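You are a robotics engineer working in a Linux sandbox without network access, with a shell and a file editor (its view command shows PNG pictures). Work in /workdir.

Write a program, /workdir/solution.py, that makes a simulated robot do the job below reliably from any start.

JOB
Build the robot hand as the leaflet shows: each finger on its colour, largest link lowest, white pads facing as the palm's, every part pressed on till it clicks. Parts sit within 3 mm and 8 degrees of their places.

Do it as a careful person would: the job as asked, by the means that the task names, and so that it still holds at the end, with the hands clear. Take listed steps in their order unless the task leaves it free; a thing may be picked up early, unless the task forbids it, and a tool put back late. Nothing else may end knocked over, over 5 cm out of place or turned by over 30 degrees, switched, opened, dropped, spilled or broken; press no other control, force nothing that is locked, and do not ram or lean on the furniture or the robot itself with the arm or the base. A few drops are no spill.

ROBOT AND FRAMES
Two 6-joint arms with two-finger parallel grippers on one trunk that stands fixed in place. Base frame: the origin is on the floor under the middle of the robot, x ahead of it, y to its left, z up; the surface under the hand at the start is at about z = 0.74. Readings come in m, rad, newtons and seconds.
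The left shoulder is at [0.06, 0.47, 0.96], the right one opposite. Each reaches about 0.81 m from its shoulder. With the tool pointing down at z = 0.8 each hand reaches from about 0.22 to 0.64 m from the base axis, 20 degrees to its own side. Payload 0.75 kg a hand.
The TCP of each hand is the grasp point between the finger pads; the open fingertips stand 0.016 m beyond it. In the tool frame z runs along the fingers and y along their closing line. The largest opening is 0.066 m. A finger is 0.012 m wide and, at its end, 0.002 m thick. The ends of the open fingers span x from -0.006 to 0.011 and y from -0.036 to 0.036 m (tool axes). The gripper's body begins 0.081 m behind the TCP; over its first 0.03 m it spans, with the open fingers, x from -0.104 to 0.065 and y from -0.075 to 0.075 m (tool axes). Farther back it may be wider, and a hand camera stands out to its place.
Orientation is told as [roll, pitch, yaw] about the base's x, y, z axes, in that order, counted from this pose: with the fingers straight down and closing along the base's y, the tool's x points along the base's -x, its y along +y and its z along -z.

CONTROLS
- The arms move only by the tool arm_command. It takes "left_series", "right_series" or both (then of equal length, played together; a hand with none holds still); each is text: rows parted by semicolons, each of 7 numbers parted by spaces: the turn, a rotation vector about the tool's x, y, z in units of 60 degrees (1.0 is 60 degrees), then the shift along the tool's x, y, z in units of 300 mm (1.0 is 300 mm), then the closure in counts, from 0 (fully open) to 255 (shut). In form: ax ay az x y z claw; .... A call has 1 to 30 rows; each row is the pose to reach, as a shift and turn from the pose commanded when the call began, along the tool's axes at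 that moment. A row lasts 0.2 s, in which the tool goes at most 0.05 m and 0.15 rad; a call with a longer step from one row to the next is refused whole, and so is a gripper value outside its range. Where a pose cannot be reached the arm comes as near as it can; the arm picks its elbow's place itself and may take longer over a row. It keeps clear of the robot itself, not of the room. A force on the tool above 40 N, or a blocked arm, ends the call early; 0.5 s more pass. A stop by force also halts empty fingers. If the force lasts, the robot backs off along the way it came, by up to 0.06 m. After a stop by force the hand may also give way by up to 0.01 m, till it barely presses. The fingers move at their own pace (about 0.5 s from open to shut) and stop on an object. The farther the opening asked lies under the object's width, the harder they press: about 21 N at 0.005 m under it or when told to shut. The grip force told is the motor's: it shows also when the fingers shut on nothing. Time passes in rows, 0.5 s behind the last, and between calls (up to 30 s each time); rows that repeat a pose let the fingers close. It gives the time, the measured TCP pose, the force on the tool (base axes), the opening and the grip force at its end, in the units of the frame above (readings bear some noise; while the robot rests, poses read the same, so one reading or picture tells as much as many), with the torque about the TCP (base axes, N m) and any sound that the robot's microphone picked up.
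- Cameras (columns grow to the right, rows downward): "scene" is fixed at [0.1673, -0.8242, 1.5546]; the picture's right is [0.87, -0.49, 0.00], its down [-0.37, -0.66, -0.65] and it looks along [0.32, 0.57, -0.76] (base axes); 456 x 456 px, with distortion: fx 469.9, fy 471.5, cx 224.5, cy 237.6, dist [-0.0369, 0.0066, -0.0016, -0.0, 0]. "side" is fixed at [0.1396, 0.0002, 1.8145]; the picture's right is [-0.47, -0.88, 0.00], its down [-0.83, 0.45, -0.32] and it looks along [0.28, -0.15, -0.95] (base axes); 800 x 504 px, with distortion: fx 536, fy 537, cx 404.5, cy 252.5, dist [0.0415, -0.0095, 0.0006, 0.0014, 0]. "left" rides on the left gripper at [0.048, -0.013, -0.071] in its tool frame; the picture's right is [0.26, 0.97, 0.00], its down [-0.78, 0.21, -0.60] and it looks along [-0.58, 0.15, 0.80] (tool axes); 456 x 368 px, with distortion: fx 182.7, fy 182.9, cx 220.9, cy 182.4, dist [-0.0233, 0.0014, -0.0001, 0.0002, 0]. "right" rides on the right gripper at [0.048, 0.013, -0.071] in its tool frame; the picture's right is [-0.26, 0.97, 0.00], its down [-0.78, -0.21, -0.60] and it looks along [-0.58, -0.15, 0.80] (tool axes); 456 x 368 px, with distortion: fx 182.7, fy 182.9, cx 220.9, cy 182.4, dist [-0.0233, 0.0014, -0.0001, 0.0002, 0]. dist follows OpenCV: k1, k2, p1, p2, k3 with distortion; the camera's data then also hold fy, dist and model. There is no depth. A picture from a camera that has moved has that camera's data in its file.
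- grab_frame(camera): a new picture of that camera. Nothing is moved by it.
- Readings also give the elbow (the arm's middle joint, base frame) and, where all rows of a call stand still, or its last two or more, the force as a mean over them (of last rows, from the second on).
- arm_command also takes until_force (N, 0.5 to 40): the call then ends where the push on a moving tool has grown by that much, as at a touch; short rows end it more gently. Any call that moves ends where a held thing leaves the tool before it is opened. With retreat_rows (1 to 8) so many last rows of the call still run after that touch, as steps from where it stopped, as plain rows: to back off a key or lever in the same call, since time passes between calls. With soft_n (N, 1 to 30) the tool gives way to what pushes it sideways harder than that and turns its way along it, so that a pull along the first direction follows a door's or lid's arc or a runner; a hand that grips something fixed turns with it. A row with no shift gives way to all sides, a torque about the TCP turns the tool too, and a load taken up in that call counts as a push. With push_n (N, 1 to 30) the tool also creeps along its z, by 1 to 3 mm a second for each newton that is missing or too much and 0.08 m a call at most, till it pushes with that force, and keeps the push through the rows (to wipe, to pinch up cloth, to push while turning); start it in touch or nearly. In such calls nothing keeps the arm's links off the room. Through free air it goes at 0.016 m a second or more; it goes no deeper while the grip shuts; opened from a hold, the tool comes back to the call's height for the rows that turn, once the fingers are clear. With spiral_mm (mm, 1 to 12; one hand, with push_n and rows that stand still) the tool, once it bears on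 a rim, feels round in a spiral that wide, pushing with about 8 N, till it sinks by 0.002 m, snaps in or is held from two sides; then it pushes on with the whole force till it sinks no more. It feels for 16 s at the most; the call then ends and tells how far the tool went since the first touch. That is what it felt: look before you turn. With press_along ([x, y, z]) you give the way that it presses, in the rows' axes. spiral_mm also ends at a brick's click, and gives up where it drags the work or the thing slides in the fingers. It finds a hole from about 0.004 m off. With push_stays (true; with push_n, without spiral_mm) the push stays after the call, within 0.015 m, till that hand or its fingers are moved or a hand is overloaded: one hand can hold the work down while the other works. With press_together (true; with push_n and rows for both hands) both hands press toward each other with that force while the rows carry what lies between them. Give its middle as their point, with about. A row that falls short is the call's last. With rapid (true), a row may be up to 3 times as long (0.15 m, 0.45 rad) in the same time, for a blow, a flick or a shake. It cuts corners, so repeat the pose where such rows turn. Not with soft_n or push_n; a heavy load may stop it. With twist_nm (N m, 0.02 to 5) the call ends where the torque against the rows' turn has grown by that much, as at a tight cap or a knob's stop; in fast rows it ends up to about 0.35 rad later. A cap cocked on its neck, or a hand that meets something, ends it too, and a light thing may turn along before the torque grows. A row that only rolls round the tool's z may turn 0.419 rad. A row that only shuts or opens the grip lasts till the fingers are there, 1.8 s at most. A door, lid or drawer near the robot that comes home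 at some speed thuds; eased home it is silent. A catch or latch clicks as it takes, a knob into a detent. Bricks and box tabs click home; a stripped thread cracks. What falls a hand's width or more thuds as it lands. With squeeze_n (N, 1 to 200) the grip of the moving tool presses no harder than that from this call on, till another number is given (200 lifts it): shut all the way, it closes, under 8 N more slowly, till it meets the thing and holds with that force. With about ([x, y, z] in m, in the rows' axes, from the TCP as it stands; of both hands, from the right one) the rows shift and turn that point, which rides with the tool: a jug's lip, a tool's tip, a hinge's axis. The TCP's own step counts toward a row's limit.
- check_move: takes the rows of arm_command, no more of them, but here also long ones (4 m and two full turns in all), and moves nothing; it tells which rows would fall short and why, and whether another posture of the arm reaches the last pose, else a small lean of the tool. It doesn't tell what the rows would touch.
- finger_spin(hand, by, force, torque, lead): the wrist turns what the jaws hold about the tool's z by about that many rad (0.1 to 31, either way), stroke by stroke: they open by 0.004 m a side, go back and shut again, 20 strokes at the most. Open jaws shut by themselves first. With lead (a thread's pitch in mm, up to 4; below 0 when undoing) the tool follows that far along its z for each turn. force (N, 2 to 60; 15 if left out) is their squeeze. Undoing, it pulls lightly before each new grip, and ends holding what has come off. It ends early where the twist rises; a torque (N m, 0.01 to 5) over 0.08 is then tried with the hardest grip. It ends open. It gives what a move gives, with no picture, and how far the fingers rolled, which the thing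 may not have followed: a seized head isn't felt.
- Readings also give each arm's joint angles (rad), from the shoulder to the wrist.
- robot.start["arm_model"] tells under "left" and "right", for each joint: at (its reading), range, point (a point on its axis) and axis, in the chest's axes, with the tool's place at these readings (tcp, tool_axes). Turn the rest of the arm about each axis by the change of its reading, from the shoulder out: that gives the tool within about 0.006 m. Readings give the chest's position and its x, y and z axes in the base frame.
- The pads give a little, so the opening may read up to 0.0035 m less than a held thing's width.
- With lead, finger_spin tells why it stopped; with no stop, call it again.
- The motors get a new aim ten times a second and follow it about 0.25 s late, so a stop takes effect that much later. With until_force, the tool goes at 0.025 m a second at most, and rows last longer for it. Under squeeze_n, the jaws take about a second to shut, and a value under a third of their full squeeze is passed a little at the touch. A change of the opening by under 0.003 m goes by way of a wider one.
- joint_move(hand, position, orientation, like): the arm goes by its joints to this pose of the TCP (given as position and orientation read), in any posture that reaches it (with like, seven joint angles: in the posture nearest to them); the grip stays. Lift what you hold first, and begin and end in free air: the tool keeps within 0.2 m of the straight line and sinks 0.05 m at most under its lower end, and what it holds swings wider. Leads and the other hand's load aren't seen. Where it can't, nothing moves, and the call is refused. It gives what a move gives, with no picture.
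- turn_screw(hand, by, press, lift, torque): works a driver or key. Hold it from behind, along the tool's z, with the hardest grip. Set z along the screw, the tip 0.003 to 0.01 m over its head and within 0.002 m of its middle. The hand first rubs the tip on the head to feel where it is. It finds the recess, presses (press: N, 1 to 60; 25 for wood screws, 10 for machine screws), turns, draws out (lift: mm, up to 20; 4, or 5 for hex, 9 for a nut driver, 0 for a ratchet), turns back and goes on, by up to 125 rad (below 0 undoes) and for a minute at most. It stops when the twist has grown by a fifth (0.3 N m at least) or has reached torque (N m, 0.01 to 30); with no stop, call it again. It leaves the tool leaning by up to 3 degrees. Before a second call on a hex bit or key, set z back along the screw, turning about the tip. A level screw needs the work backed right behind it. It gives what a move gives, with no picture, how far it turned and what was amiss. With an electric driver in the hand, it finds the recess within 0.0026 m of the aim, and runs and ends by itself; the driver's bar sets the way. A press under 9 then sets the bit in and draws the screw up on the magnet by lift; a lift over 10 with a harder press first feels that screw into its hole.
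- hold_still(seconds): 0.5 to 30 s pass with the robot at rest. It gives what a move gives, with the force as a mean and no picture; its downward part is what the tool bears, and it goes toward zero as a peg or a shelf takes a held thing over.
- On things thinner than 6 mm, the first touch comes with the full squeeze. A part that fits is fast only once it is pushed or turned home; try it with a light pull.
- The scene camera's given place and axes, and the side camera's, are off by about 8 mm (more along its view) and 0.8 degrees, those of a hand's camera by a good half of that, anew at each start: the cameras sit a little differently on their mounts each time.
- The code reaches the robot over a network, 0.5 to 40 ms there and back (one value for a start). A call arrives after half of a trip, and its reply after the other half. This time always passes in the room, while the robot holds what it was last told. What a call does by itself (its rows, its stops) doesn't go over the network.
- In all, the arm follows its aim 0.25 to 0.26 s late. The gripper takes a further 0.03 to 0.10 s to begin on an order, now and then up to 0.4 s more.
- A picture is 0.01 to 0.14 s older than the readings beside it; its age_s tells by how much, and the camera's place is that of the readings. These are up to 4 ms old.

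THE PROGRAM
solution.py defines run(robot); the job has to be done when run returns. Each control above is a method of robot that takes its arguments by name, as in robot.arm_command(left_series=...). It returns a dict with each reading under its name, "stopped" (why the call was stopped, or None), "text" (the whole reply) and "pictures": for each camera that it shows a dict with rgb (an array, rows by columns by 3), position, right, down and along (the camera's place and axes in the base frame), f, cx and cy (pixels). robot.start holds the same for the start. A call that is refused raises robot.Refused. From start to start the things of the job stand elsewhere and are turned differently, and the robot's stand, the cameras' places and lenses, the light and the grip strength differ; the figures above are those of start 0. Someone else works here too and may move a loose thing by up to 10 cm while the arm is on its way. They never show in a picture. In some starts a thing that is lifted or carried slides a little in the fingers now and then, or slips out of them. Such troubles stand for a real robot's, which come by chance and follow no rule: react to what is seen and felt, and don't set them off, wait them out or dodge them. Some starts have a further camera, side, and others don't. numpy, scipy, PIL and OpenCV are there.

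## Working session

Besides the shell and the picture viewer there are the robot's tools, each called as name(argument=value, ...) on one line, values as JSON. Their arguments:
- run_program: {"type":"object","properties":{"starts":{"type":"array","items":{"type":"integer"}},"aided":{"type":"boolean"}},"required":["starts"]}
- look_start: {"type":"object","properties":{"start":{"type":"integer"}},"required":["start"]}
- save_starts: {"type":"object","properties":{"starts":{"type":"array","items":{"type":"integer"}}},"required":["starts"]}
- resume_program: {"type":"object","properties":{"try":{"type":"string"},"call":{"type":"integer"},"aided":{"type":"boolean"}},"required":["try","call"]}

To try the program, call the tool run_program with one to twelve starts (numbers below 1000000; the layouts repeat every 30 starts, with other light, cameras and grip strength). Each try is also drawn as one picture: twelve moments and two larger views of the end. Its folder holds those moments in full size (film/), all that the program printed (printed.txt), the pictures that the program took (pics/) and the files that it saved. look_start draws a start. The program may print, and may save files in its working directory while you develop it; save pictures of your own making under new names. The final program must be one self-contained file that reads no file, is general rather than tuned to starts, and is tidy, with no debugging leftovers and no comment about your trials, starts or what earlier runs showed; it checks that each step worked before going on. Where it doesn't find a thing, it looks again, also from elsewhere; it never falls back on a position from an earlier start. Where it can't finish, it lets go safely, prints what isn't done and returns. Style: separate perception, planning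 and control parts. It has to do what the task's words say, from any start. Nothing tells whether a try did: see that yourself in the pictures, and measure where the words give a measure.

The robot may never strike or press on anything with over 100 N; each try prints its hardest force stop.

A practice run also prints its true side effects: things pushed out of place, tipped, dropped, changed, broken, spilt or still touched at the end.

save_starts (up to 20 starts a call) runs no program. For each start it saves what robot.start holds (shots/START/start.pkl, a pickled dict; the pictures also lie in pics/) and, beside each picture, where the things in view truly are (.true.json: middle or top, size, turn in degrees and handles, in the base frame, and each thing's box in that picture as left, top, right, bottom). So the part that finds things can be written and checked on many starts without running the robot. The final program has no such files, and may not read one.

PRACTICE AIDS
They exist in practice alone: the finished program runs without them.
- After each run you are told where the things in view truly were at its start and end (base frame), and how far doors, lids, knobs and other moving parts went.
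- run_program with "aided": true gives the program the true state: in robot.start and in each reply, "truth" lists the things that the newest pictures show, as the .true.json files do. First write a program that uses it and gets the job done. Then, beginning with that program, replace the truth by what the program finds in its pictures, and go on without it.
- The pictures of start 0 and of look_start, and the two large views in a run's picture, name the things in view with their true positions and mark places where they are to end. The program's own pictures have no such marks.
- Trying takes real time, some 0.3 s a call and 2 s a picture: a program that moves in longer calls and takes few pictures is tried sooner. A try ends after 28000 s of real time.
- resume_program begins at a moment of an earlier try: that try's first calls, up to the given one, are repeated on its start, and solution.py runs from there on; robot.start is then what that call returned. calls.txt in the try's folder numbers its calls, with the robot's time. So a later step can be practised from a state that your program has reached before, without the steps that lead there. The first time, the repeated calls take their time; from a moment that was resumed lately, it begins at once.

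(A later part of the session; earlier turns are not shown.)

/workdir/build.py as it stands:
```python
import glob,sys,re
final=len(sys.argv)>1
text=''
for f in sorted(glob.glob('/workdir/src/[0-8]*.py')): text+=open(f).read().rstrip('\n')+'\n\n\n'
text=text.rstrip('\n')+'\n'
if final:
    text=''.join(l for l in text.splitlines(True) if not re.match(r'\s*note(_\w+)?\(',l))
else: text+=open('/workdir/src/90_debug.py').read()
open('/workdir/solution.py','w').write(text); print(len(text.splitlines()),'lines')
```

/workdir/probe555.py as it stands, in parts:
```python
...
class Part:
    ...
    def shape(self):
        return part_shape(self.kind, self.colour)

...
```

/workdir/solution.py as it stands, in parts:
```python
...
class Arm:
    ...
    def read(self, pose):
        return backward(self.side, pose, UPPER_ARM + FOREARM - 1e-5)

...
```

```bash
cd /workdir && python build.py final && python lint.py; cp solution.py backup/final_e.py; rm -rf backup/src_final_e; cp -r src backup/src_final_e; diff backup/final_d.py solution.py; python -c "import ast;ast.parse(open('solution.py').read())"; md5sum solution.py
```

```text
2289 lines
used once: ['NOTHING', '__str__', 'run']
undefined: set()
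attributes never read: set()
long lines: []
1326a1327,1336
> @functools.cache
> def awkward_grasps(kind):
>     """Grasps from all round, for a part that none of the others gets at."""
>     sizes = (0, 15, 26, 33, 40, 47, 53, 60, 67, 75, 90, 105, 120, 135)
>     tilts = sorted({sign * size for size in sizes for sign in (1, -1)})
>     sways, twists = (0, 12, -12, 20, -20, 30, -30), (0, 14, -14, 28, -28)
>     ways = itertools.product(SIDES, range(4), [np.mean(kind.grips)], tilts, sways, twists)
>     return [grasp for way in ways if (grasp := grasp_on(kind, *way)).span < OPEN_GAP - JAW_SPARE]
> 
> 
1452a1463,1471
>     def fetches(grasps):
>         """Steps that fetch the part out with one of these grasps: to stand it up, else to lay it down elsewhere."""
>         cheapest = Stances(grasps, poses, now).charged(surcharge).cheapest(24)
>         sources = Stances([grasp for grasp, _ in cheapest], poses, now).charged(surcharge)
>         yield relays(sources, UPRIGHT, seats), np.inf
>         if not part.upright:
>             rotation = ON_MOTOR if part.overturned else part.pose[:3, :3]
>             yield relays(sources, rotation, Stances(squares, seats.poses)), np.inf
> 
1459,1465c1478,1483
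<         if not held:
<             grasps = Stances(askew_grasps(part.kind, part.overturned), poses, now).charged(surcharge).cheapest(24)
<             sources = Stances([grasp for grasp, _ in grasps], poses, now).charged(surcharge)
<             yield relays(sources, UPRIGHT, seats), np.inf
<         if held or not part.upright:
<             rotation = DOWN @ held.tool[:3, :3].T if held else ON_MOTOR if part.overturned else part.pose[:3, :3]
<             yield relays(sources, rotation, Stances(squares, seats.poses)), np.inf
---
>         if held:
>             yield relays(sources, DOWN @ held.tool[:3, :3].T, Stances(squares, seats.poses)), np.inf
>             return
>         yield from fetches(askew_grasps(part.kind, part.overturned))
>         if part.studied:
>             yield from fetches(awkward_grasps(part.kind))
1517a1536
> ROCKS = (0.003, -0.006, 0.003)      # the steps to the side that free a part which sits cocked on its peg
1670,1674c1689,1691
<     def press_on(self, goal):
<         """Lowers the held part over its peg and presses ever harder. Whether it clicked; it gives up on the rim."""
<         foot, self.clicked = self.held[:3, 3], False
<         self.come_down(raised(goal, PEG + 0.005), 0.0012, foot)
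<         self.move(raised(goal, 0.005), GENTLE, free=False)
---
>     def bear_down(self, goal):
>         """Presses the held part ever harder, till it clicks or proves to be beside its peg. Whether it has jammed."""
>         foot = self.held[:3, 3]
1679,1683c1696,1697
<             if self.clicked:
<                 self.press(FLATTEN)
<                 return True
<             if length(miss[:2]) > 0.006 or miss[2] < -0.007:
<                 break
---
>             if self.clicked or length(miss[:2]) > 0.006 or miss[2] < -0.007:
>                 return False
1686a1701,1710
>                 return False
>         return True
> 
>     def press_on(self, goal):
>         """Lowers the held part over its peg and presses it on. Whether it jammed and had to be rocked."""
>         foot, self.clicked, rocked = self.held[:3, 3], False, False
>         self.come_down(raised(goal, PEG + 0.005), 0.0012, foot)
>         self.move(raised(goal, 0.005), GENTLE, free=False)
>         for aside in ROCKS:
>             if not self.bear_down(goal):
1688c1712,1716
<         return False
---
>             self.move(frame(aside * unit(np.cross(goal[:3, 1], Z))) @ self.tool, GENTLE, free=False)
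>             goal, rocked = frame(self.miss(goal, foot) * (1, 1, 0)) @ goal, True
>         if self.clicked:
>             self.press(FLATTEN)
>         return rocked
2015c2043,2044
<             if arm.press_on(goal):
---
>             self.jostled |= arm.press_on(goal)
>             if arm.clicked:
7a58acecf82e8d29668c242a014735aa  solution.py
```

run_program(starts=[557,558,559,560,561,562,563,564,565,566,567,568])

```text
start 557: the program ran to its end; ended at 877 s after 517 calls; force stops 0; side effects: none; picture: runs/048_start557/film.png
truly, at the start (base frame, m): red knuckle middle [0.48, -0.286, 0.768], turned -156.0 degrees; red long link middle [0.346, -0.37, 0.763], turned -39.0 degrees; red short link middle [0.485, -0.438, 0.758], turned -90.0 degrees; fingertip middle [0.397, 0.244, 0.755], turned 2.0 degrees; green knuckle middle [0.381, 0.017, 0.768], turned 152.0 degrees; green long link middle [0.263, -0.23, 0.763], turned -61.0 degrees; green short link middle [0.346, 0.191, 0.758], turned 43.0 degrees; fingertip middle [0.318, -0.591, 0.755], turned 11.0 degrees; blue knuckle middle [0.369, -0.463, 0.768], turned -110.0 degrees; blue long link middle [0.405, -0.306, 0.763], turned -20.0 degrees; blue short link middle [0.452, 0.046, 0.758], turned 170.0 degrees; fingertip middle [0.571, -0.085, 0.755], turned -169.0 degrees; yellow knuckle middle [0.433, 0.107, 0.768], turned -71.0 degrees; yellow long link middle [0.344, -0.282, 0.763], turned -11.0 degrees; yellow short link middle [0.238, 0.036, 0.758], turned -110.0 degrees; fingertip middle [0.558, 0.006, 0.755], turned 15.0 degrees
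truly, at the end (base frame, m): red knuckle middle [0.378, -0.058, 0.864], turned -90.0 degrees; red long link middle [0.378, -0.058, 0.905], turned -89.0 degrees; red short link middle [0.374, -0.058, 0.935], turned -90.0 degrees; fingertip middle [0.375, -0.111, 0.957], turned -139.0 degrees; green knuckle middle [0.378, -0.11, 0.864], turned -90.0 degrees; green long link middle [0.378, -0.11, 0.905], turned -90.0 degrees; green short link middle [0.374, -0.11, 0.935], turned -90.0 degrees; fingertip middle [0.375, -0.218, 0.914], turned 90.0 degrees; blue knuckle middle [0.378, -0.162, 0.863], turned -90.0 degrees; blue long link middle [0.378, -0.162, 0.904], turned -90.0 degrees; blue short link middle [0.374, -0.162, 0.935], turned -90.0 degrees; fingertip middle [0.375, -0.162, 0.957], turned 149.0 degrees; yellow knuckle middle [0.378, -0.218, 0.821], turned -90.0 degrees; yellow long link middle [0.378, -0.218, 0.861], turned -90.0 degrees; yellow short link middle [0.374, -0.218, 0.892], turned -90.0 degrees; fingertip middle [0.375, -0.058, 0.957], turned -120.0 degrees
The hand is built.

start 558: the program ran to its end; ended at 794 s after 462 calls; force stops 0; side effects: none; picture: runs/048_start558/film.png
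truly, at the start (base frame, m): red knuckle middle [0.543, 0.07, 0.768], turned 123.0 degrees; red long link middle [0.278, 0.128, 0.763], turned 84.0 degrees; red short link middle [0.427, -0.197, 0.758], turned 159.0 degrees; fingertip middle [0.276, 0.225, 0.755], turned -146.0 degrees; green knuckle middle [0.367, 0.447, 0.768], turned 116.0 degrees; green long link middle [0.335, -0.098, 0.763], turned 80.0 degrees; green short link middle [0.537, 0.344, 0.758], turned 164.0 degrees; fingertip middle [0.496, -0.034, 0.755], turned 107.0 degrees; blue knuckle middle [0.507, 0.267, 0.768], turned 25.0 degrees; blue long link middle [0.385, -0.25, 0.763], turned 146.0 degrees; blue short link middle [0.546, 0.147, 0.758], turned 110.0 degrees; fingertip middle [0.428, 0.265, 0.755], turned -1.0 degrees; yellow knuckle middle [0.311, 0.293, 0.768], turned 173.0 degrees; yellow long link middle [0.312, 0.007, 0.763], turned -112.0 degrees; yellow short link middle [0.67, 0.285, 0.758], turned 72.0 degrees; fingertip middle [0.238, 0.352, 0.755], turned 62.0 degrees
truly, at the end (base frame, m): red knuckle middle [0.428, 0.192, 0.864], turned -90.0 degrees; red long link middle [0.428, 0.192, 0.905], turned -90.0 degrees; red short link middle [0.424, 0.192, 0.935], turned -91.0 degrees; fingertip middle [0.425, 0.032, 0.914], turned -8.0 degrees; green knuckle middle [0.428, 0.14, 0.864], turned -90.0 degrees; green long link middle [0.428, 0.14, 0.904], turned -90.0 degrees; green short link middle [0.424, 0.14, 0.935], turned -90.0 degrees; fingertip middle [0.425, 0.191, 0.957], turned 125.0 degrees; blue knuckle middle [0.428, 0.088, 0.863], turned -91.0 degrees; blue long link middle [0.428, 0.088, 0.904], turned -90.0 degrees; blue short link middle [0.424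, 0.088, 0.935], turned -91.0 degrees; fingertip middle [0.425, 0.14, 0.957], turned -35.0 degrees; yellow knuckle middle [0.428, 0.032, 0.821], turned -90.0 degrees; yellow long link middle [0.427, 0.032, 0.861], turned -90.0 degrees; yellow short link middle [0.424, 0.032, 0.892], turned -89.0 degrees; fingertip middle [0.425, 0.088, 0.957], turned -88.0 degrees
The hand is built.

start 559: the program ran to its end; ended at 739 s after 438 calls; force stops 0; side effects: none; picture: runs/048_start559/film.png
truly, at the start (base frame, m): red knuckle middle [0.472, -0.342, 0.768], turned -108.0 degrees; red long link middle [0.46, -0.202, 0.763], turned -123.0 degrees; red short link middle [0.457, -0.469, 0.758], turned -37.0 degrees; fingertip middle [0.301, 0.23, 0.755], turned 108.0 degrees; green knuckle middle [0.321, 0.028, 0.768], turned 43.0 degrees; green long link middle [0.277, -0.586, 0.763], turned -71.0 degrees; green short link middle [0.251, -0.154, 0.758], turned 170.0 degrees; fingertip middle [0.39, -0.262, 0.755], turned 49.0 degrees; blue knuckle middle [0.295, -0.229, 0.768], turned -4.0 degrees; blue long link middle [0.477, -0.076, 0.763], turned -13.0 degrees; blue short link middle [0.453, 0.211, 0.758], turned 100.0 degrees; fingertip middle [0.54, 0.054, 0.755], turned -151.0 degrees; yellow knuckle middle [0.336, 0.095, 0.768], turned 84.0 degrees; yellow long link middle [0.531, -0.156, 0.763], turned -93.0 degrees; yellow short link middle [0.28, -0.102, 0.758], turned -76.0 degrees; fingertip middle [0.484, 0.086, 0.755], turned -163.0 degrees
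truly, at the end (base frame, m): red knuckle middle [0.378, -0.058, 0.864], turned -90.0 degrees; red long link middle [0.378, -0.058, 0.905], turned -91.0 degrees; red short link middle [0.375, -0.059, 0.935], turned -91.0 degrees; fingertip middle [0.375, -0.162, 0.957], turned 151.0 degrees; green knuckle middle [0.377, -0.11, 0.863], turned -91.0 degrees; green long link middle [0.377, -0.11, 0.904], turned -90.0 degrees; green short link middle [0.374, -0.11, 0.935], turned -90.0 degrees; fingertip middle [0.375, -0.218, 0.914], turned -73.0 degrees; blue knuckle middle [0.377, -0.162, 0.863], turned -91.0 degrees; blue long link middle [0.377, -0.162, 0.904], turned -90.0 degrees; blue short link middle [0.374, -0.162, 0.935], turned -90.0 degrees; fingertip middle [0.376, -0.059, 0.957], turned 96.0 degrees; yellow knuckle middle [0.377, -0.218, 0.82], turned -90.0 degrees; yellow long link middle [0.377, -0.218, 0.861], turned -90.0 degrees; yellow short link middle [0.374, -0.218, 0.892], turned -90.0 degrees; fingertip middle [0.375, -0.11, 0.957], turned -135.0 degrees
The hand is built.

start 560: the program ran to its end; ended at 1144 s after 660 calls; force stops 0; side effects: none; picture: runs/048_start560/film.png
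truly, at the start (base frame, m): red knuckle middle [0.589, -0.242, 0.768], turned 37.0 degrees; red long link middle [0.365, -0.215, 0.763], turned -169.0 degrees; red short link middle [0.549, -0.058, 0.758], turned 68.0 degrees; fingertip middle [0.263, 0.29, 0.755], turned 63.0 degrees; green knuckle middle [0.478, -0.046, 0.768], turned 35.0 degrees; green long link middle [0.29, 0.1, 0.763], turned 165.0 degrees; green short link middle [0.4, 0.26, 0.758], turned 88.0 degrees; fingertip middle [0.488, -0.251, 0.755], turned 152.0 degrees; blue knuckle middle [0.433, -0.164, 0.768], turned -134.0 degrees; blue long link middle [0.405, -0.288, 0.763], turned 132.0 degrees; blue short link middle [0.336, 0.486, 0.758], turned 156.0 degrees; fingertip middle [0.277, 0.206, 0.755], turned 130.0 degrees; yellow knuckle middle [0.38, 0.367, 0.768], turned 101.0 degrees; yellow long link middle [0.256, -0.214, 0.763], turned 172.0 degrees; yellow short link middle [0.445, 0.432, 0.758], turned 85.0 degrees; fingertip middle [0.539, 0.232, 0.755], turned -46.0 degrees
truly, at the end (base frame, m): red knuckle middle [0.428, 0.192, 0.863], turned -89.0 degrees; red long link middle [0.428, 0.192, 0.904], turned -90.0 degrees; red short link middle [0.424, 0.192, 0.935], turned -89.0 degrees; fingertip middle [0.425, 0.14, 0.957], turned 70.0 degrees; green knuckle middle [0.428, 0.14, 0.864], turned -90.0 degrees; green long link middle [0.428, 0.14, 0.904], turned -90.0 degrees; green short link middle [0.424, 0.14, 0.935], turned -90.0 degrees; fingertip middle [0.425, 0.192, 0.957], turned -145.0 degrees; blue knuckle middle [0.427, 0.088, 0.864], turned -90.0 degrees; blue long link middle [0.427, 0.088, 0.905], turned -90.0 degrees; blue short link middle [0.424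, 0.088, 0.935], turned -90.0 degrees; fingertip middle [0.425, 0.088, 0.957], turned 66.0 degrees; yellow knuckle middle [0.427, 0.032, 0.821], turned -89.0 degrees; yellow long link middle [0.427, 0.032, 0.861], turned -89.0 degrees; yellow short link middle [0.424, 0.032, 0.892], turned -90.0 degrees; fingertip middle [0.425, 0.032, 0.914], turned 144.0 degrees
The hand is built.

start 561: the program ran to its end; ended at 855 s after 502 calls; force stops 0; side effects: none; picture: runs/048_start561/film.png
truly, at the start (base frame, m): red knuckle middle [0.447, -0.31, 0.768], turned 143.0 degrees; red long link middle [0.314, -0.101, 0.763], turned -129.0 degrees; red short link middle [0.505, -0.236, 0.758], turned 91.0 degrees; fingertip middle [0.551, 0.06, 0.755], turned -144.0 degrees; green knuckle middle [0.613, 0.062, 0.768], turned -158.0 degrees; green long link middle [0.565, -0.209, 0.763], turned 11.0 degrees; green short link middle [0.366, -0.053, 0.758], turned -76.0 degrees; fingertip middle [0.49, -0.407, 0.755], turned -169.0 degrees; blue knuckle middle [0.46, -0.468, 0.768], turned 11.0 degrees; blue long link middle [0.441, -0.199, 0.763], turned -70.0 degrees; blue short link middle [0.38, 0.046, 0.758], turned 123.0 degrees; fingertip middle [0.494, 0.107, 0.755], turned 44.0 degrees; yellow knuckle middle [0.501, 0.22, 0.768], turned 158.0 degrees; yellow long link middle [0.544, -0.34, 0.763], turned 32.0 degrees; yellow short link middle [0.632, -0.185, 0.758], turned 87.0 degrees; fingertip middle [0.441, 0.14, 0.755], turned 122.0 degrees
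truly, at the end (base frame, m): red knuckle middle [0.478, -0.008, 0.863], turned -90.0 degrees; red long link middle [0.478, -0.008, 0.904], turned -90.0 degrees; red short link middle [0.474, -0.008, 0.935], turned -89.0 degrees; fingertip middle [0.475, -0.008, 0.957], turned 152.0 degrees; green knuckle middle [0.477, -0.06, 0.864], turned -90.0 degrees; green long link middle [0.478, -0.06, 0.905], turned -90.0 degrees; green short link middle [0.474, -0.06, 0.935], turned -90.0 degrees; fingertip middle [0.475, -0.168, 0.914], turned -130.0 degrees; blue knuckle middle [0.477, -0.112, 0.864], turned -90.0 degrees; blue long link middle [0.477, -0.112, 0.904], turned -90.0 degrees; blue short link middle [0.474, -0.112, 0.935], turned -90.0 degrees; fingertip middle [0.475, -0.06, 0.957], turned 58.0 degrees; yellow knuckle middle [0.477, -0.168, 0.82], turned -90.0 degrees; yellow long link middle [0.477, -0.168, 0.861], turned -90.0 degrees; yellow short link middle [0.474, -0.168, 0.892], turned -90.0 degrees; fingertip middle [0.475, -0.112, 0.957], turned 74.0 degrees
The hand is built.

start 562: the program ran to its end; ended at 767 s after 458 calls; force stops 0; side effects: none; picture: runs/048_start562/film.png
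truly, at the start (base frame, m): red knuckle middle [0.569, -0.172, 0.768], turned 153.0 degrees; red long link middle [0.286, -0.264, 0.763], turned -131.0 degrees; red short link middle [0.443, -0.255, 0.758], turned 115.0 degrees; fingertip middle [0.291, 0.323, 0.755], turned -165.0 degrees; green knuckle middle [0.318, 0.089, 0.768], turned -146.0 degrees; green long link middle [0.338, -0.537, 0.763], turned -76.0 degrees; green short link middle [0.39, 0.12, 0.758], turned 1.0 degrees; fingertip middle [0.247, -0.333, 0.755], turned 61.0 degrees; blue knuckle middle [0.482, -0.329, 0.768], turned 2.0 degrees; blue long link middle [0.569, -0.474, 0.763], turned -129.0 degrees; blue short link middle [0.457, 0.287, 0.758], turned -129.0 degrees; fingertip middle [0.31, -0.148, 0.755], turned 113.0 degrees; yellow knuckle middle [0.332, 0.228, 0.768], turned -138.0 degrees; yellow long link middle [0.323, -0.094, 0.763], turned -139.0 degrees; yellow short link middle [0.396, 0.304, 0.758], turned -175.0 degrees; fingertip middle [0.347, 0.03, 0.755], turned -46.0 degrees
truly, at the end (base frame, m): red knuckle middle [0.428, -0.008, 0.864], turned -90.0 degrees; red long link middle [0.428, -0.008, 0.905], turned -90.0 degrees; red short link middle [0.424, -0.008, 0.935], turned -90.0 degrees; fingertip middle [0.425, -0.008, 0.957], turned 10.0 degrees; green knuckle middle [0.428, -0.06, 0.864], turned -90.0 degrees; green long link middle [0.428, -0.059, 0.905], turned -90.0 degrees; green short link middle [0.424, -0.059, 0.935], turned -90.0 degrees; fingertip middle [0.425, -0.059, 0.957], turned -71.0 degrees; blue knuckle middle [0.427, -0.112, 0.864], turned -90.0 degrees; blue long link middle [0.427, -0.112, 0.905], turned -89.0 degrees; blue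 short link middle [0.424, -0.112, 0.935], turned -90.0 degrees; fingertip middle [0.425, -0.168, 0.914], turned 128.0 degrees; yellow knuckle middle [0.427, -0.168, 0.82], turned -90.0 degrees; yellow long link middle [0.427, -0.168, 0.861], turned -90.0 degrees; yellow short link middle [0.424, -0.168, 0.892], turned -90.0 degrees; fingertip middle [0.425, -0.112, 0.957], turned -42.0 degrees
The hand is built.

start 563: the program ran to its end; ended at 760 s after 428 calls; force stops 0; side effects: none; picture: runs/048_start563/film.png
truly, at the start (base frame, m): red knuckle middle [0.284, 0.025, 0.768], turned 67.0 degrees; red long link middle [0.253, -0.432, 0.763], turned 67.0 degrees; red short link middle [0.289, -0.104, 0.758], turned -179.0 degrees; fingertip middle [0.4, 0.186, 0.755], turned 10.0 degrees; green knuckle middle [0.442, 0.242, 0.768], turned -122.0 degrees; green long link middle [0.479, -0.166, 0.763], turned 174.0 degrees; green short link middle [0.511, 0.161, 0.758], turned -8.0 degrees; fingertip middle [0.412, -0.331, 0.755], turned 70.0 degrees; blue knuckle middle [0.495, -0.064, 0.768], turned -160.0 degrees; blue long link middle [0.326, -0.372, 0.763], turned 71.0 degrees; blue short link middle [0.248, 0.242, 0.758], turned 122.0 degrees; fingertip middle [0.311, 0.122, 0.755], turned 33.0 degrees; yellow knuckle middle [0.34, 0.415, 0.768], turned 58.0 degrees; yellow long link middle [0.369, -0.142, 0.763], turned 50.0 degrees; yellow short link middle [0.329, 0.206, 0.758], turned 52.0 degrees; fingertip middle [0.451, 0.418, 0.755], turned -154.0 degrees
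truly, at the end (base frame, m): red knuckle middle [0.428, 0.092, 0.864], turned -90.0 degrees; red long link middle [0.428, 0.092, 0.904], turned -90.0 degrees; red short link middle [0.424, 0.092, 0.935], turned -90.0 degrees; fingertip middle [0.425, 0.092, 0.957], turned 1.0 degrees; green knuckle middle [0.428, 0.04, 0.864], turned -90.0 degrees; green long link middle [0.427, 0.04, 0.905], turned -90.0 degrees; green short link middle [0.424, 0.04, 0.935], turned -90.0 degrees; fingertip middle [0.425, -0.068, 0.914], turned -48.0 degrees; blue knuckle middle [0.428, -0.012, 0.864], turned -90.0 degrees; blue long link middle [0.428, -0.012, 0.905], turned -90.0 degrees; blue short link middle [0.424, -0.012, 0.935], turned -90.0 degrees; fingertip middle [0.425, -0.012, 0.957], turned 9.0 degrees; yellow knuckle middle [0.427, -0.068, 0.821], turned -90.0 degrees; yellow long link middle [0.428, -0.068, 0.862], turned -90.0 degrees; yellow short link middle [0.424, -0.068, 0.892], turned -90.0 degrees; fingertip middle [0.425, 0.04, 0.957], turned 75.0 degrees
The hand is built.

start 564: the program ran to its end; ended at 948 s after 538 calls; force stops 0; side effects: none; picture: runs/048_start564/film.png
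truly, at the start (base frame, m): red knuckle middle [0.3, 0.017, 0.768], turned 4.0 degrees; red long link middle [0.379, -0.118, 0.763], turned -97.0 degrees; red short link middle [0.377, -0.024, 0.758], turned 129.0 degrees; fingertip middle [0.318, 0.165, 0.755], turned -71.0 degrees; green knuckle middle [0.296, 0.25, 0.768], turned 142.0 degrees; green long link middle [0.452, -0.193, 0.763], turned -10.0 degrees; green short link middle [0.554, 0.19, 0.758], turned 88.0 degrees; fingertip middle [0.382, 0.023, 0.755], turned 15.0 degrees; blue knuckle middle [0.351, 0.111, 0.768], turned 81.0 degrees; blue long link middle [0.511, -0.168, 0.763], turned 143.0 degrees; blue short link middle [0.37, 0.299, 0.758], turned -8.0 degrees; fingertip middle [0.278, 0.42, 0.755], turned 6.0 degrees; yellow knuckle middle [0.514, 0.276, 0.768], turned 100.0 degrees; yellow long link middle [0.443, -0.252, 0.763], turned -120.0 degrees; yellow short link middle [0.395, 0.566, 0.758], turned 84.0 degrees; fingertip middle [0.507, 0.114, 0.755], turned 124.0 degrees
truly, at the end (base frame, m): red knuckle middle [0.428, 0.192, 0.864], turned -90.0 degrees; red long link middle [0.428, 0.192, 0.905], turned -91.0 degrees; red short link middle [0.425, 0.192, 0.935], turned -90.0 degrees; fingertip middle [0.426, 0.14, 0.957], turned -162.0 degrees; green knuckle middle [0.428, 0.14, 0.864], turned -90.0 degrees; green long link middle [0.428, 0.14, 0.905], turned -90.0 degrees; green short link middle [0.425, 0.14, 0.935], turned -90.0 degrees; fingertip middle [0.426, 0.192, 0.957], turned 48.0 degrees; blue knuckle middle [0.428, 0.088, 0.863], turned -90.0 degrees; blue long link middle [0.428, 0.088, 0.904], turned -90.0 degrees; blue short link middle [0.424, 0.088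, 0.935], turned -90.0 degrees; fingertip middle [0.425, 0.088, 0.957], turned 164.0 degrees; yellow knuckle middle [0.427, 0.032, 0.821], turned -91.0 degrees; yellow long link middle [0.427, 0.032, 0.862], turned -90.0 degrees; yellow short link middle [0.424, 0.033, 0.892], turned -90.0 degrees; fingertip middle [0.425, 0.033, 0.914], turned 62.0 degrees
The hand is built.

start 565: the program ran to its end; ended at 940 s after 538 calls; force stops 0; side effects: none; picture: runs/048_start565/film.png
truly, at the start (base frame, m): red knuckle middle [0.418, -0.126, 0.768], turned -127.0 degrees; red long link middle [0.34, -0.347, 0.763], turned 136.0 degrees; red short link middle [0.599, -0.203, 0.758], turned -106.0 degrees; fingertip middle [0.389, 0.234, 0.755], turned 162.0 degrees; green knuckle middle [0.604, 0.289, 0.768], turned -135.0 degrees; green long link middle [0.517, -0.451, 0.763], turned -63.0 degrees; green short link middle [0.581, -0.142, 0.758], turned 88.0 degrees; fingertip middle [0.44, -0.365, 0.755], turned -143.0 degrees; blue knuckle middle [0.349, -0.253, 0.768], turned -32.0 degrees; blue long link middle [0.303, -0.147, 0.763], turned 135.0 degrees; blue short link middle [0.366, 0.427, 0.758], turned -25.0 degrees; fingertip middle [0.47, 0.181, 0.755], turned 49.0 degrees; yellow knuckle middle [0.661, 0.114, 0.768], turned -120.0 degrees; yellow long link middle [0.52, -0.161, 0.763], turned 63.0 degrees; yellow short link middle [0.519, 0.218, 0.758], turned 159.0 degrees; fingertip middle [0.408, 0.105, 0.755], turned -172.0 degrees
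truly, at the end (base frame, m): red knuckle middle [0.478, 0.042, 0.863], turned -90.0 degrees; red long link middle [0.478, 0.042, 0.904], turned -90.0 degrees; red short link middle [0.474, 0.042, 0.935], turned -91.0 degrees; fingertip middle [0.476, -0.01, 0.957], turned 1.0 degrees; green knuckle middle [0.478, -0.01, 0.864], turned -90.0 degrees; green long link middle [0.478, -0.01, 0.905], turned -90.0 degrees; green short link middle [0.475, -0.01, 0.935], turned -89.0 degrees; fingertip middle [0.475, -0.118, 0.914], turned 112.0 degrees; blue knuckle middle [0.477, -0.062, 0.864], turned -90.0 degrees; blue long link middle [0.477, -0.062, 0.905], turned -91.0 degrees; blue short link middle [0.474, -0.063, 0.935], turned -91.0 degrees; fingertip middle [0.475, 0.042, 0.957], turned 66.0 degrees; yellow knuckle middle [0.477, -0.118, 0.82], turned -90.0 degrees; yellow long link middle [0.477, -0.118, 0.861], turned -90.0 degrees; yellow short link middle [0.474, -0.118, 0.892], turned -91.0 degrees; fingertip middle [0.475, -0.063, 0.957], turned 41.0 degrees
The hand is built.

start 566: the program ran to its end; ended at 723 s after 420 calls; force stops 0; side effects: none; picture: runs/048_start566/film.png
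truly, at the start (base frame, m): red knuckle middle [0.293, -0.241, 0.768], turned -27.0 degrees; red long link middle [0.21, -0.531, 0.763], turned 178.0 degrees; red short link middle [0.54, -0.192, 0.758], turned -7.0 degrees; fingertip middle [0.339, 0.043, 0.755], turned -114.0 degrees; green knuckle middle [0.524, -0.107, 0.768], turned 81.0 degrees; green long link middle [0.496, -0.296, 0.763], turned -34.0 degrees; green short link middle [0.391, 0.196, 0.758], turned 135.0 degrees; fingertip middle [0.29, -0.311, 0.755], turned -58.0 degrees; blue knuckle middle [0.287, -0.385, 0.768], turned -86.0 degrees; blue long link middle [0.395, -0.479, 0.763], turned 78.0 degrees; blue short link middle [0.256, -0.143, 0.758], turned -164.0 degrees; fingertip middle [0.464, 0.032, 0.755], turned 59.0 degrees; yellow knuckle middle [0.455, -0.102, 0.768], turned 107.0 degrees; yellow long link middle [0.422, -0.558, 0.763], turned -140.0 degrees; yellow short link middle [0.625, 0.154, 0.758], turned -49.0 degrees; fingertip middle [0.482, -0.16, 0.755], turned 129.0 degrees
truly, at the end (base frame, m): red knuckle middle [0.378, -0.058, 0.864], turned -90.0 degrees; red long link middle [0.378, -0.058, 0.904], turned -90.0 degrees; red short link middle [0.374, -0.058, 0.935], turned -90.0 degrees; fingertip middle [0.375, -0.109, 0.957], turned 158.0 degrees; green knuckle middle [0.377, -0.11, 0.864], turned -90.0 degrees; green long link middle [0.377, -0.11, 0.905], turned -90.0 degrees; green short link middle [0.374, -0.109, 0.935], turned -90.0 degrees; fingertip middle [0.375, -0.162, 0.957], turned -38.0 degrees; blue knuckle middle [0.378, -0.162, 0.863], turned -90.0 degrees; blue long link middle [0.378, -0.162, 0.904], turned -90.0 degrees; blue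 short link middle [0.374, -0.162, 0.935], turned -90.0 degrees; fingertip middle [0.375, -0.058, 0.957], turned 156.0 degrees; yellow knuckle middle [0.378, -0.218, 0.82], turned -90.0 degrees; yellow long link middle [0.378, -0.218, 0.861], turned -90.0 degrees; yellow short link middle [0.374, -0.218, 0.892], turned -90.0 degrees; fingertip middle [0.375, -0.218, 0.914], turned 23.0 degrees
The hand is built.

start 567: the program ran to its end; ended at 855 s after 492 calls; force stops 0; side effects: none; picture: runs/048_start567/film.png
truly, at the start (base frame, m): red knuckle middle [0.218, 0.001, 0.768], turned 149.0 degrees; red long link middle [0.482, -0.039, 0.763], turned -171.0 degrees; red short link middle [0.349, -0.184, 0.758], turned -14.0 degrees; fingertip middle [0.341, 0.188, 0.755], turned 109.0 degrees; green knuckle middle [0.541, 0.128, 0.768], turned 172.0 degrees; green long link middle [0.321, -0.248, 0.763], turned 34.0 degrees; green short link middle [0.469, 0.119, 0.758], turned -33.0 degrees; fingertip middle [0.506, -0.2, 0.755], turned -44.0 degrees; blue knuckle middle [0.352, -0.11, 0.768], turned 162.0 degrees; blue long link middle [0.325, -0.313, 0.763], turned 76.0 degrees; blue short link middle [0.222, 0.192, 0.758], turned 25.0 degrees; fingertip middle [0.272, 0.008, 0.755], turned 83.0 degrees; yellow knuckle middle [0.373, 0.264, 0.768], turned -82.0 degrees; yellow long link middle [0.389, -0.054, 0.763], turned 101.0 degrees; yellow short link middle [0.222, 0.322, 0.758], turned 49.0 degrees; fingertip middle [0.286, 0.058, 0.755], turned 5.0 degrees
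truly, at the end (base frame, m): red knuckle middle [0.378, 0.142, 0.864], turned -90.0 degrees; red long link middle [0.378, 0.142, 0.904], turned -89.0 degrees; red short link middle [0.374, 0.142, 0.935], turned -90.0 degrees; fingertip middle [0.375, 0.142, 0.957], turned -67.0 degrees; green knuckle middle [0.378, 0.09, 0.863], turned -90.0 degrees; green long link middle [0.378, 0.09, 0.904], turned -90.0 degrees; green short link middle [0.374, 0.09, 0.935], turned -90.0 degrees; fingertip middle [0.375, -0.018, 0.914], turned -69.0 degrees; blue knuckle middle [0.378, 0.038, 0.864], turned -90.0 degrees; blue long link middle [0.378, 0.038, 0.905], turned -90.0 degrees; blue short link middle [0.374, 0.038, 0.935], turned -90.0 degrees; fingertip middle [0.375, 0.038, 0.957], turned 137.0 degrees; yellow knuckle middle [0.377, -0.018, 0.82], turned -89.0 degrees; yellow long link middle [0.377, -0.018, 0.861], turned -90.0 degrees; yellow short link middle [0.374, -0.018, 0.892], turned -90.0 degrees; fingertip middle [0.375, 0.09, 0.957], turned -77.0 degrees
The hand is built.

start 568: the program ran to its end; ended at 709 s after 421 calls; force stops 0; side effects: none; picture: runs/048_start568/film.png
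truly, at the start (base frame, m): red knuckle middle [0.422, -0.494, 0.768], turned -152.0 degrees; red long link middle [0.494, -0.446, 0.763], turned -73.0 degrees; red short link middle [0.24, -0.239, 0.758], turned 173.0 degrees; fingertip middle [0.328, 0.15, 0.755], turned -95.0 degrees; green knuckle middle [0.499, -0.266, 0.768], turned 89.0 degrees; green long link middle [0.263, -0.689, 0.763], turned 53.0 degrees; green short link middle [0.491, -0.061, 0.758], turned 98.0 degrees; fingertip middle [0.277, -0.322, 0.755], turned 27.0 degrees; blue knuckle middle [0.325, -0.391, 0.768], turned -129.0 degrees; blue long link middle [0.388, -0.083, 0.763], turned 41.0 degrees; blue short link middle [0.212, -0.157, 0.758], turned -114.0 degrees; fingertip middle [0.289, -0.182, 0.755], turned -83.0 degrees; yellow knuckle middle [0.276, 0.034, 0.768], turned 62.0 degrees; yellow long link middle [0.215, -0.534, 0.763], turned 67.0 degrees; yellow short link middle [0.3, -0.103, 0.758], turned 180.0 degrees; fingertip middle [0.49, -0.168, 0.755], turned -25.0 degrees
truly, at the end (base frame, m): red knuckle middle [0.377, -0.158, 0.864], turned -90.0 degrees; red long link middle [0.378, -0.159, 0.905], turned -90.0 degrees; red short link middle [0.374, -0.159, 0.935], turned -90.0 degrees; fingertip middle [0.375, -0.159, 0.957], turned -19.0 degrees; green knuckle middle [0.377, -0.21, 0.863], turned -90.0 degrees; green long link middle [0.377, -0.21, 0.904], turned -90.0 degrees; green short link middle [0.374, -0.21, 0.935], turned -90.0 degrees; fingertip middle [0.375, -0.262, 0.957], turned -24.0 degrees; blue knuckle middle [0.377, -0.262, 0.863], turned -89.0 degrees; blue long link middle [0.377, -0.262, 0.904], turned -90.0 degrees; blue short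 link middle [0.374, -0.262, 0.935], turned -89.0 degrees; fingertip middle [0.375, -0.21, 0.957], turned 87.0 degrees; yellow knuckle middle [0.377, -0.318, 0.821], turned -90.0 degrees; yellow long link middle [0.377, -0.318, 0.861], turned -90.0 degrees; yellow short link middle [0.374, -0.318, 0.892], turned -90.0 degrees; fingertip middle [0.375, -0.318, 0.914], turned -28.0 degrees
The hand is built.
```

```bash
cd /workdir; for r in runs/048*; do echo $r $(grep -c . $r/calls.txt) joint_moves: $(grep joint_move $r/calls.txt | awk '{printf "%s(%ss) ",$1,$2}'); done; ls runs/048_start560/film; python - <<'EOF'
import cv2,glob,numpy as np
T=[]
for r in sorted(glob.glob('runs/048*')):
    fs=sorted(glob.glob(r+'/film/*.png')); im=cv2.imread(fs[-1]); T.append(cv2.resize(im,(400,int(400*im.shape[0]/im.shape[1]))))
print(fs[-1],im.shape)
h=min(t.shape[0] for t in T); T=[t[:h] for t in T]
cv2.imwrite('/tmp/ends048.png',np.vstack([np.hstack(T[i:i+4]) for i in (0,4,8)]))
EOF
tail -3 runs/042_start548/calls.txt runs/042_start549/calls.txt; grep joint_move runs/042_start548/calls.txt runs/042_start549/calls.txt; cat runs/042_start548/printed.txt runs/042_start549/printed.txt
```

```text
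runs/048_start557 517 joint_moves: 1(0.8s) 2(1.6s)
runs/048_start558 462 joint_moves: 1(0.8s) 2(1.6s)
runs/048_start559 438 joint_moves: 1(0.8s) 2(1.6s)
runs/048_start560 660 joint_moves: 1(0.8s) 2(1.6s) 72(153.0s) 92(201.4s) 124(265.1s) 131(275.6s) 137(285.5s) 338(620.0s) 397(722.2s) 417(751.7s)
runs/048_start561 502 joint_moves: 1(0.8s) 2(1.5s)
runs/048_start562 458 joint_moves: 1(0.8s) 2(1.6s)
runs/048_start563 428 joint_moves: 1(0.8s) 2(1.6s) 91(198.0s)
runs/048_start564 538 joint_moves: 1(0.8s) 2(1.6s)
runs/048_start565 538 joint_moves: 1(0.8s) 2(1.6s)
runs/048_start566 420 joint_moves: 1(0.8s) 2(1.6s) 131(240.3s)
runs/048_start567 492 joint_moves: 1(0.8s) 2(1.5s) 272(485.6s)
runs/048_start568 421 joint_moves: 1(0.8s) 2(1.6s) 379(623.5s)
00_0s.png
01_41s.png
02_92s.png
03_131s.png
04_192s.png
05_271s.png
06_376s.png
07_517s.png
08_715s.png
09_840s.png
10_981s.png
11_1144s.png
runs/048_start568/film/11_709s.png (400, 640, 3)
runs/042_start548/calls.txt:1 1.3 s joint_move
runs/042_start548/calls.txt:2 2.0 s joint_move
runs/042_start548/calls.txt:55 136.4 s joint_move
runs/042_start548/calls.txt:140 293.6 s joint_move
runs/042_start549/calls.txt:1 0.8 s joint_move
runs/042_start549/calls.txt:2 1.6 s joint_move
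Not done: no green knuckle is to be found within reach. Parts that are not on the hand: green knuckle, yellow long link, blue long link, green long link, red long link, yellow short link, blue short link, green short link, red short link, yellow fingertip, blue fingertip, green fingertip, red fingertip.
Not done: no blue short link is to be found within reach. Parts that are not on the hand: blue short link, yellow fingertip, blue fingertip, green fingertip, red fingertip.tail: option used in invalid context -- 3
```

View /workdir/runs/048_start560/film.png

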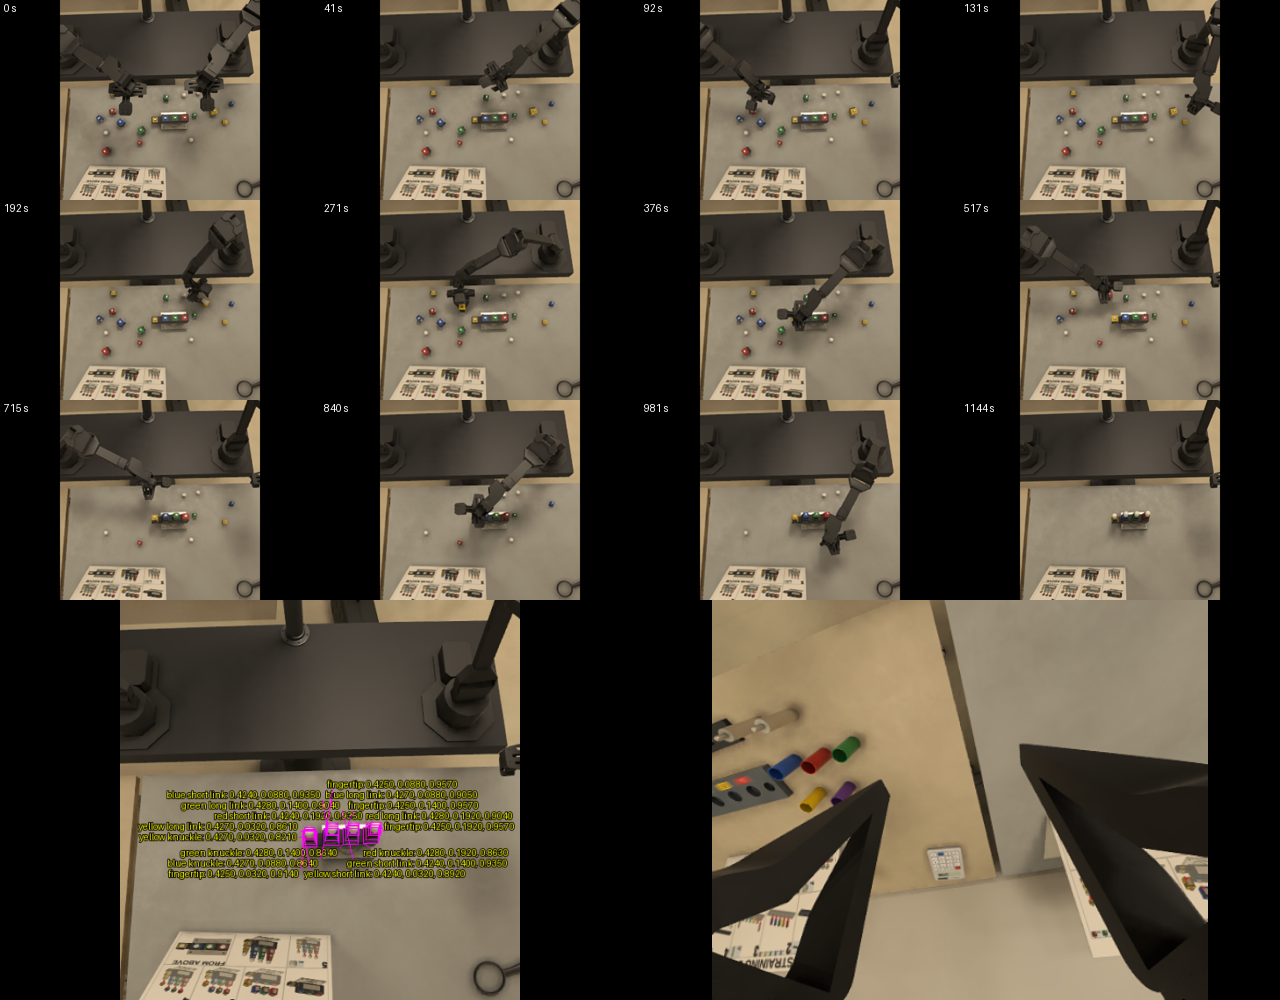

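View /tmp/ends048.png

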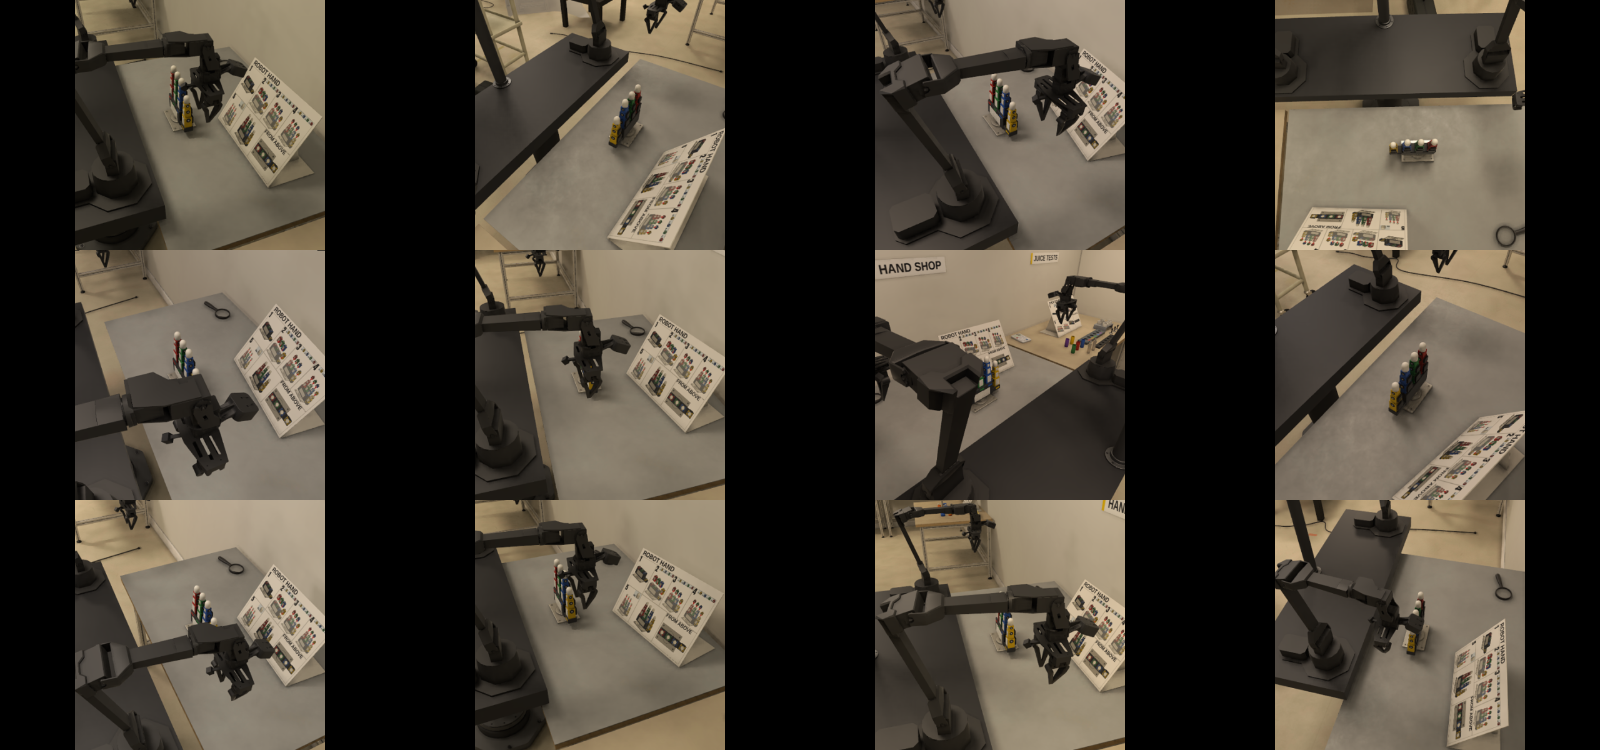

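```bash
cd /workdir && cat > t111.py <<'EOF'
import cv2,glob,numpy as np,sys,os
rows=[]
for r in sys.argv[2:]:
    C=[l.split() for l in open(f'runs/{r}/calls.txt') if l.strip()]
    P=sorted(f for f in glob.glob(f'runs/{r}/pics/*.png') if not os.path.basename(f).startswith('000'))
    G=[int(c[0]) for c in C if c[-1]=='grab_frame']
    assert len(P)==len(G),(len(P),len(G))
    for c in C[2:]:
        if c[-1]=='joint_move':
            n=int(c[0]); k=max(i for i,g in enumerate(G) if g<n)
            print(r,n,'last picture at',G[k],' '.join(f'{x[1]}{x[-1][0]}' for x in C[G[k]-1:n]))
            row=[]
            for i in (k,k+1):
                t=cv2.resize(cv2.imread(P[i]),(380,306)); cv2.putText(t,f'{r[-3:]} rec{n} pic@{G[i]} {os.path.basename(P[i])[4]}',(3,16),0,0.55,(0,255,255),2); row.append(t)
            rows.append(np.hstack(row))
rows+=[0*rows[0]]*(len(rows)%2)
cv2.imwrite(sys.argv[1],np.vstack([np.hstack(rows[i:i+2]) for i in range(0,len(rows),2)]))
EOF
python t111.py /tmp/rec560.png 048_start560; python t111.py /tmp/rec56x.png 048_start563 048_start566 048_start567 048_start568
```

```text
048_start560 72 last picture at 63 141.5g 143.2a 144.4a 145.9a 147.0a 148.9a 149.8a 151.0a 152.3a 153.0j
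048_start560 92 last picture at 84 188.7g 192.4a 193.8a 195.1a 196.2a 198.3a 199.4a 200.7a 201.4j
048_start560 124 last picture at 119 257.4g 260.4a 261.9a 262.8a 264.3a 265.1j
048_start560 131 last picture at 126 269.5g 271.1a 272.4a 273.3a 274.9a 275.6j
048_start560 137 last picture at 133 280.9g 282.2a 283.3a 284.8a 285.5j
048_start560 338 last picture at 329 607.0g 608.5a 610.0a 611.5a 612.7a 614.4a 616.8a 618.0a 619.3a 620.0j
048_start560 397 last picture at 392 715.1g 717.3a 718.8a 719.7a 721.5a 722.2j
048_start560 417 last picture at 409 740.4g 741.7a 742.8a 744.4a 746.0a 748.3a 749.5a 751.0a 751.7j
048_start563 91 last picture at 82 185.6g 187.1a 188.2a 190.0a 191.1a 192.8a 194.8a 195.9a 197.3a 198.0j
048_start566 131 last picture at 124 230.9g 232.6a 233.9a 235.5a 237.1a 238.2a 239.6a 240.3j
048_start567 272 last picture at 263 472.6g 474.0a 475.1a 476.4a 477.5a 479.2a 481.8a 483.4a 484.9a 485.6j
048_start568 379 last picture at 372 613.7g 615.1a 616.6a 618.1a 619.3a 621.2a 622.8a 623.5j
```

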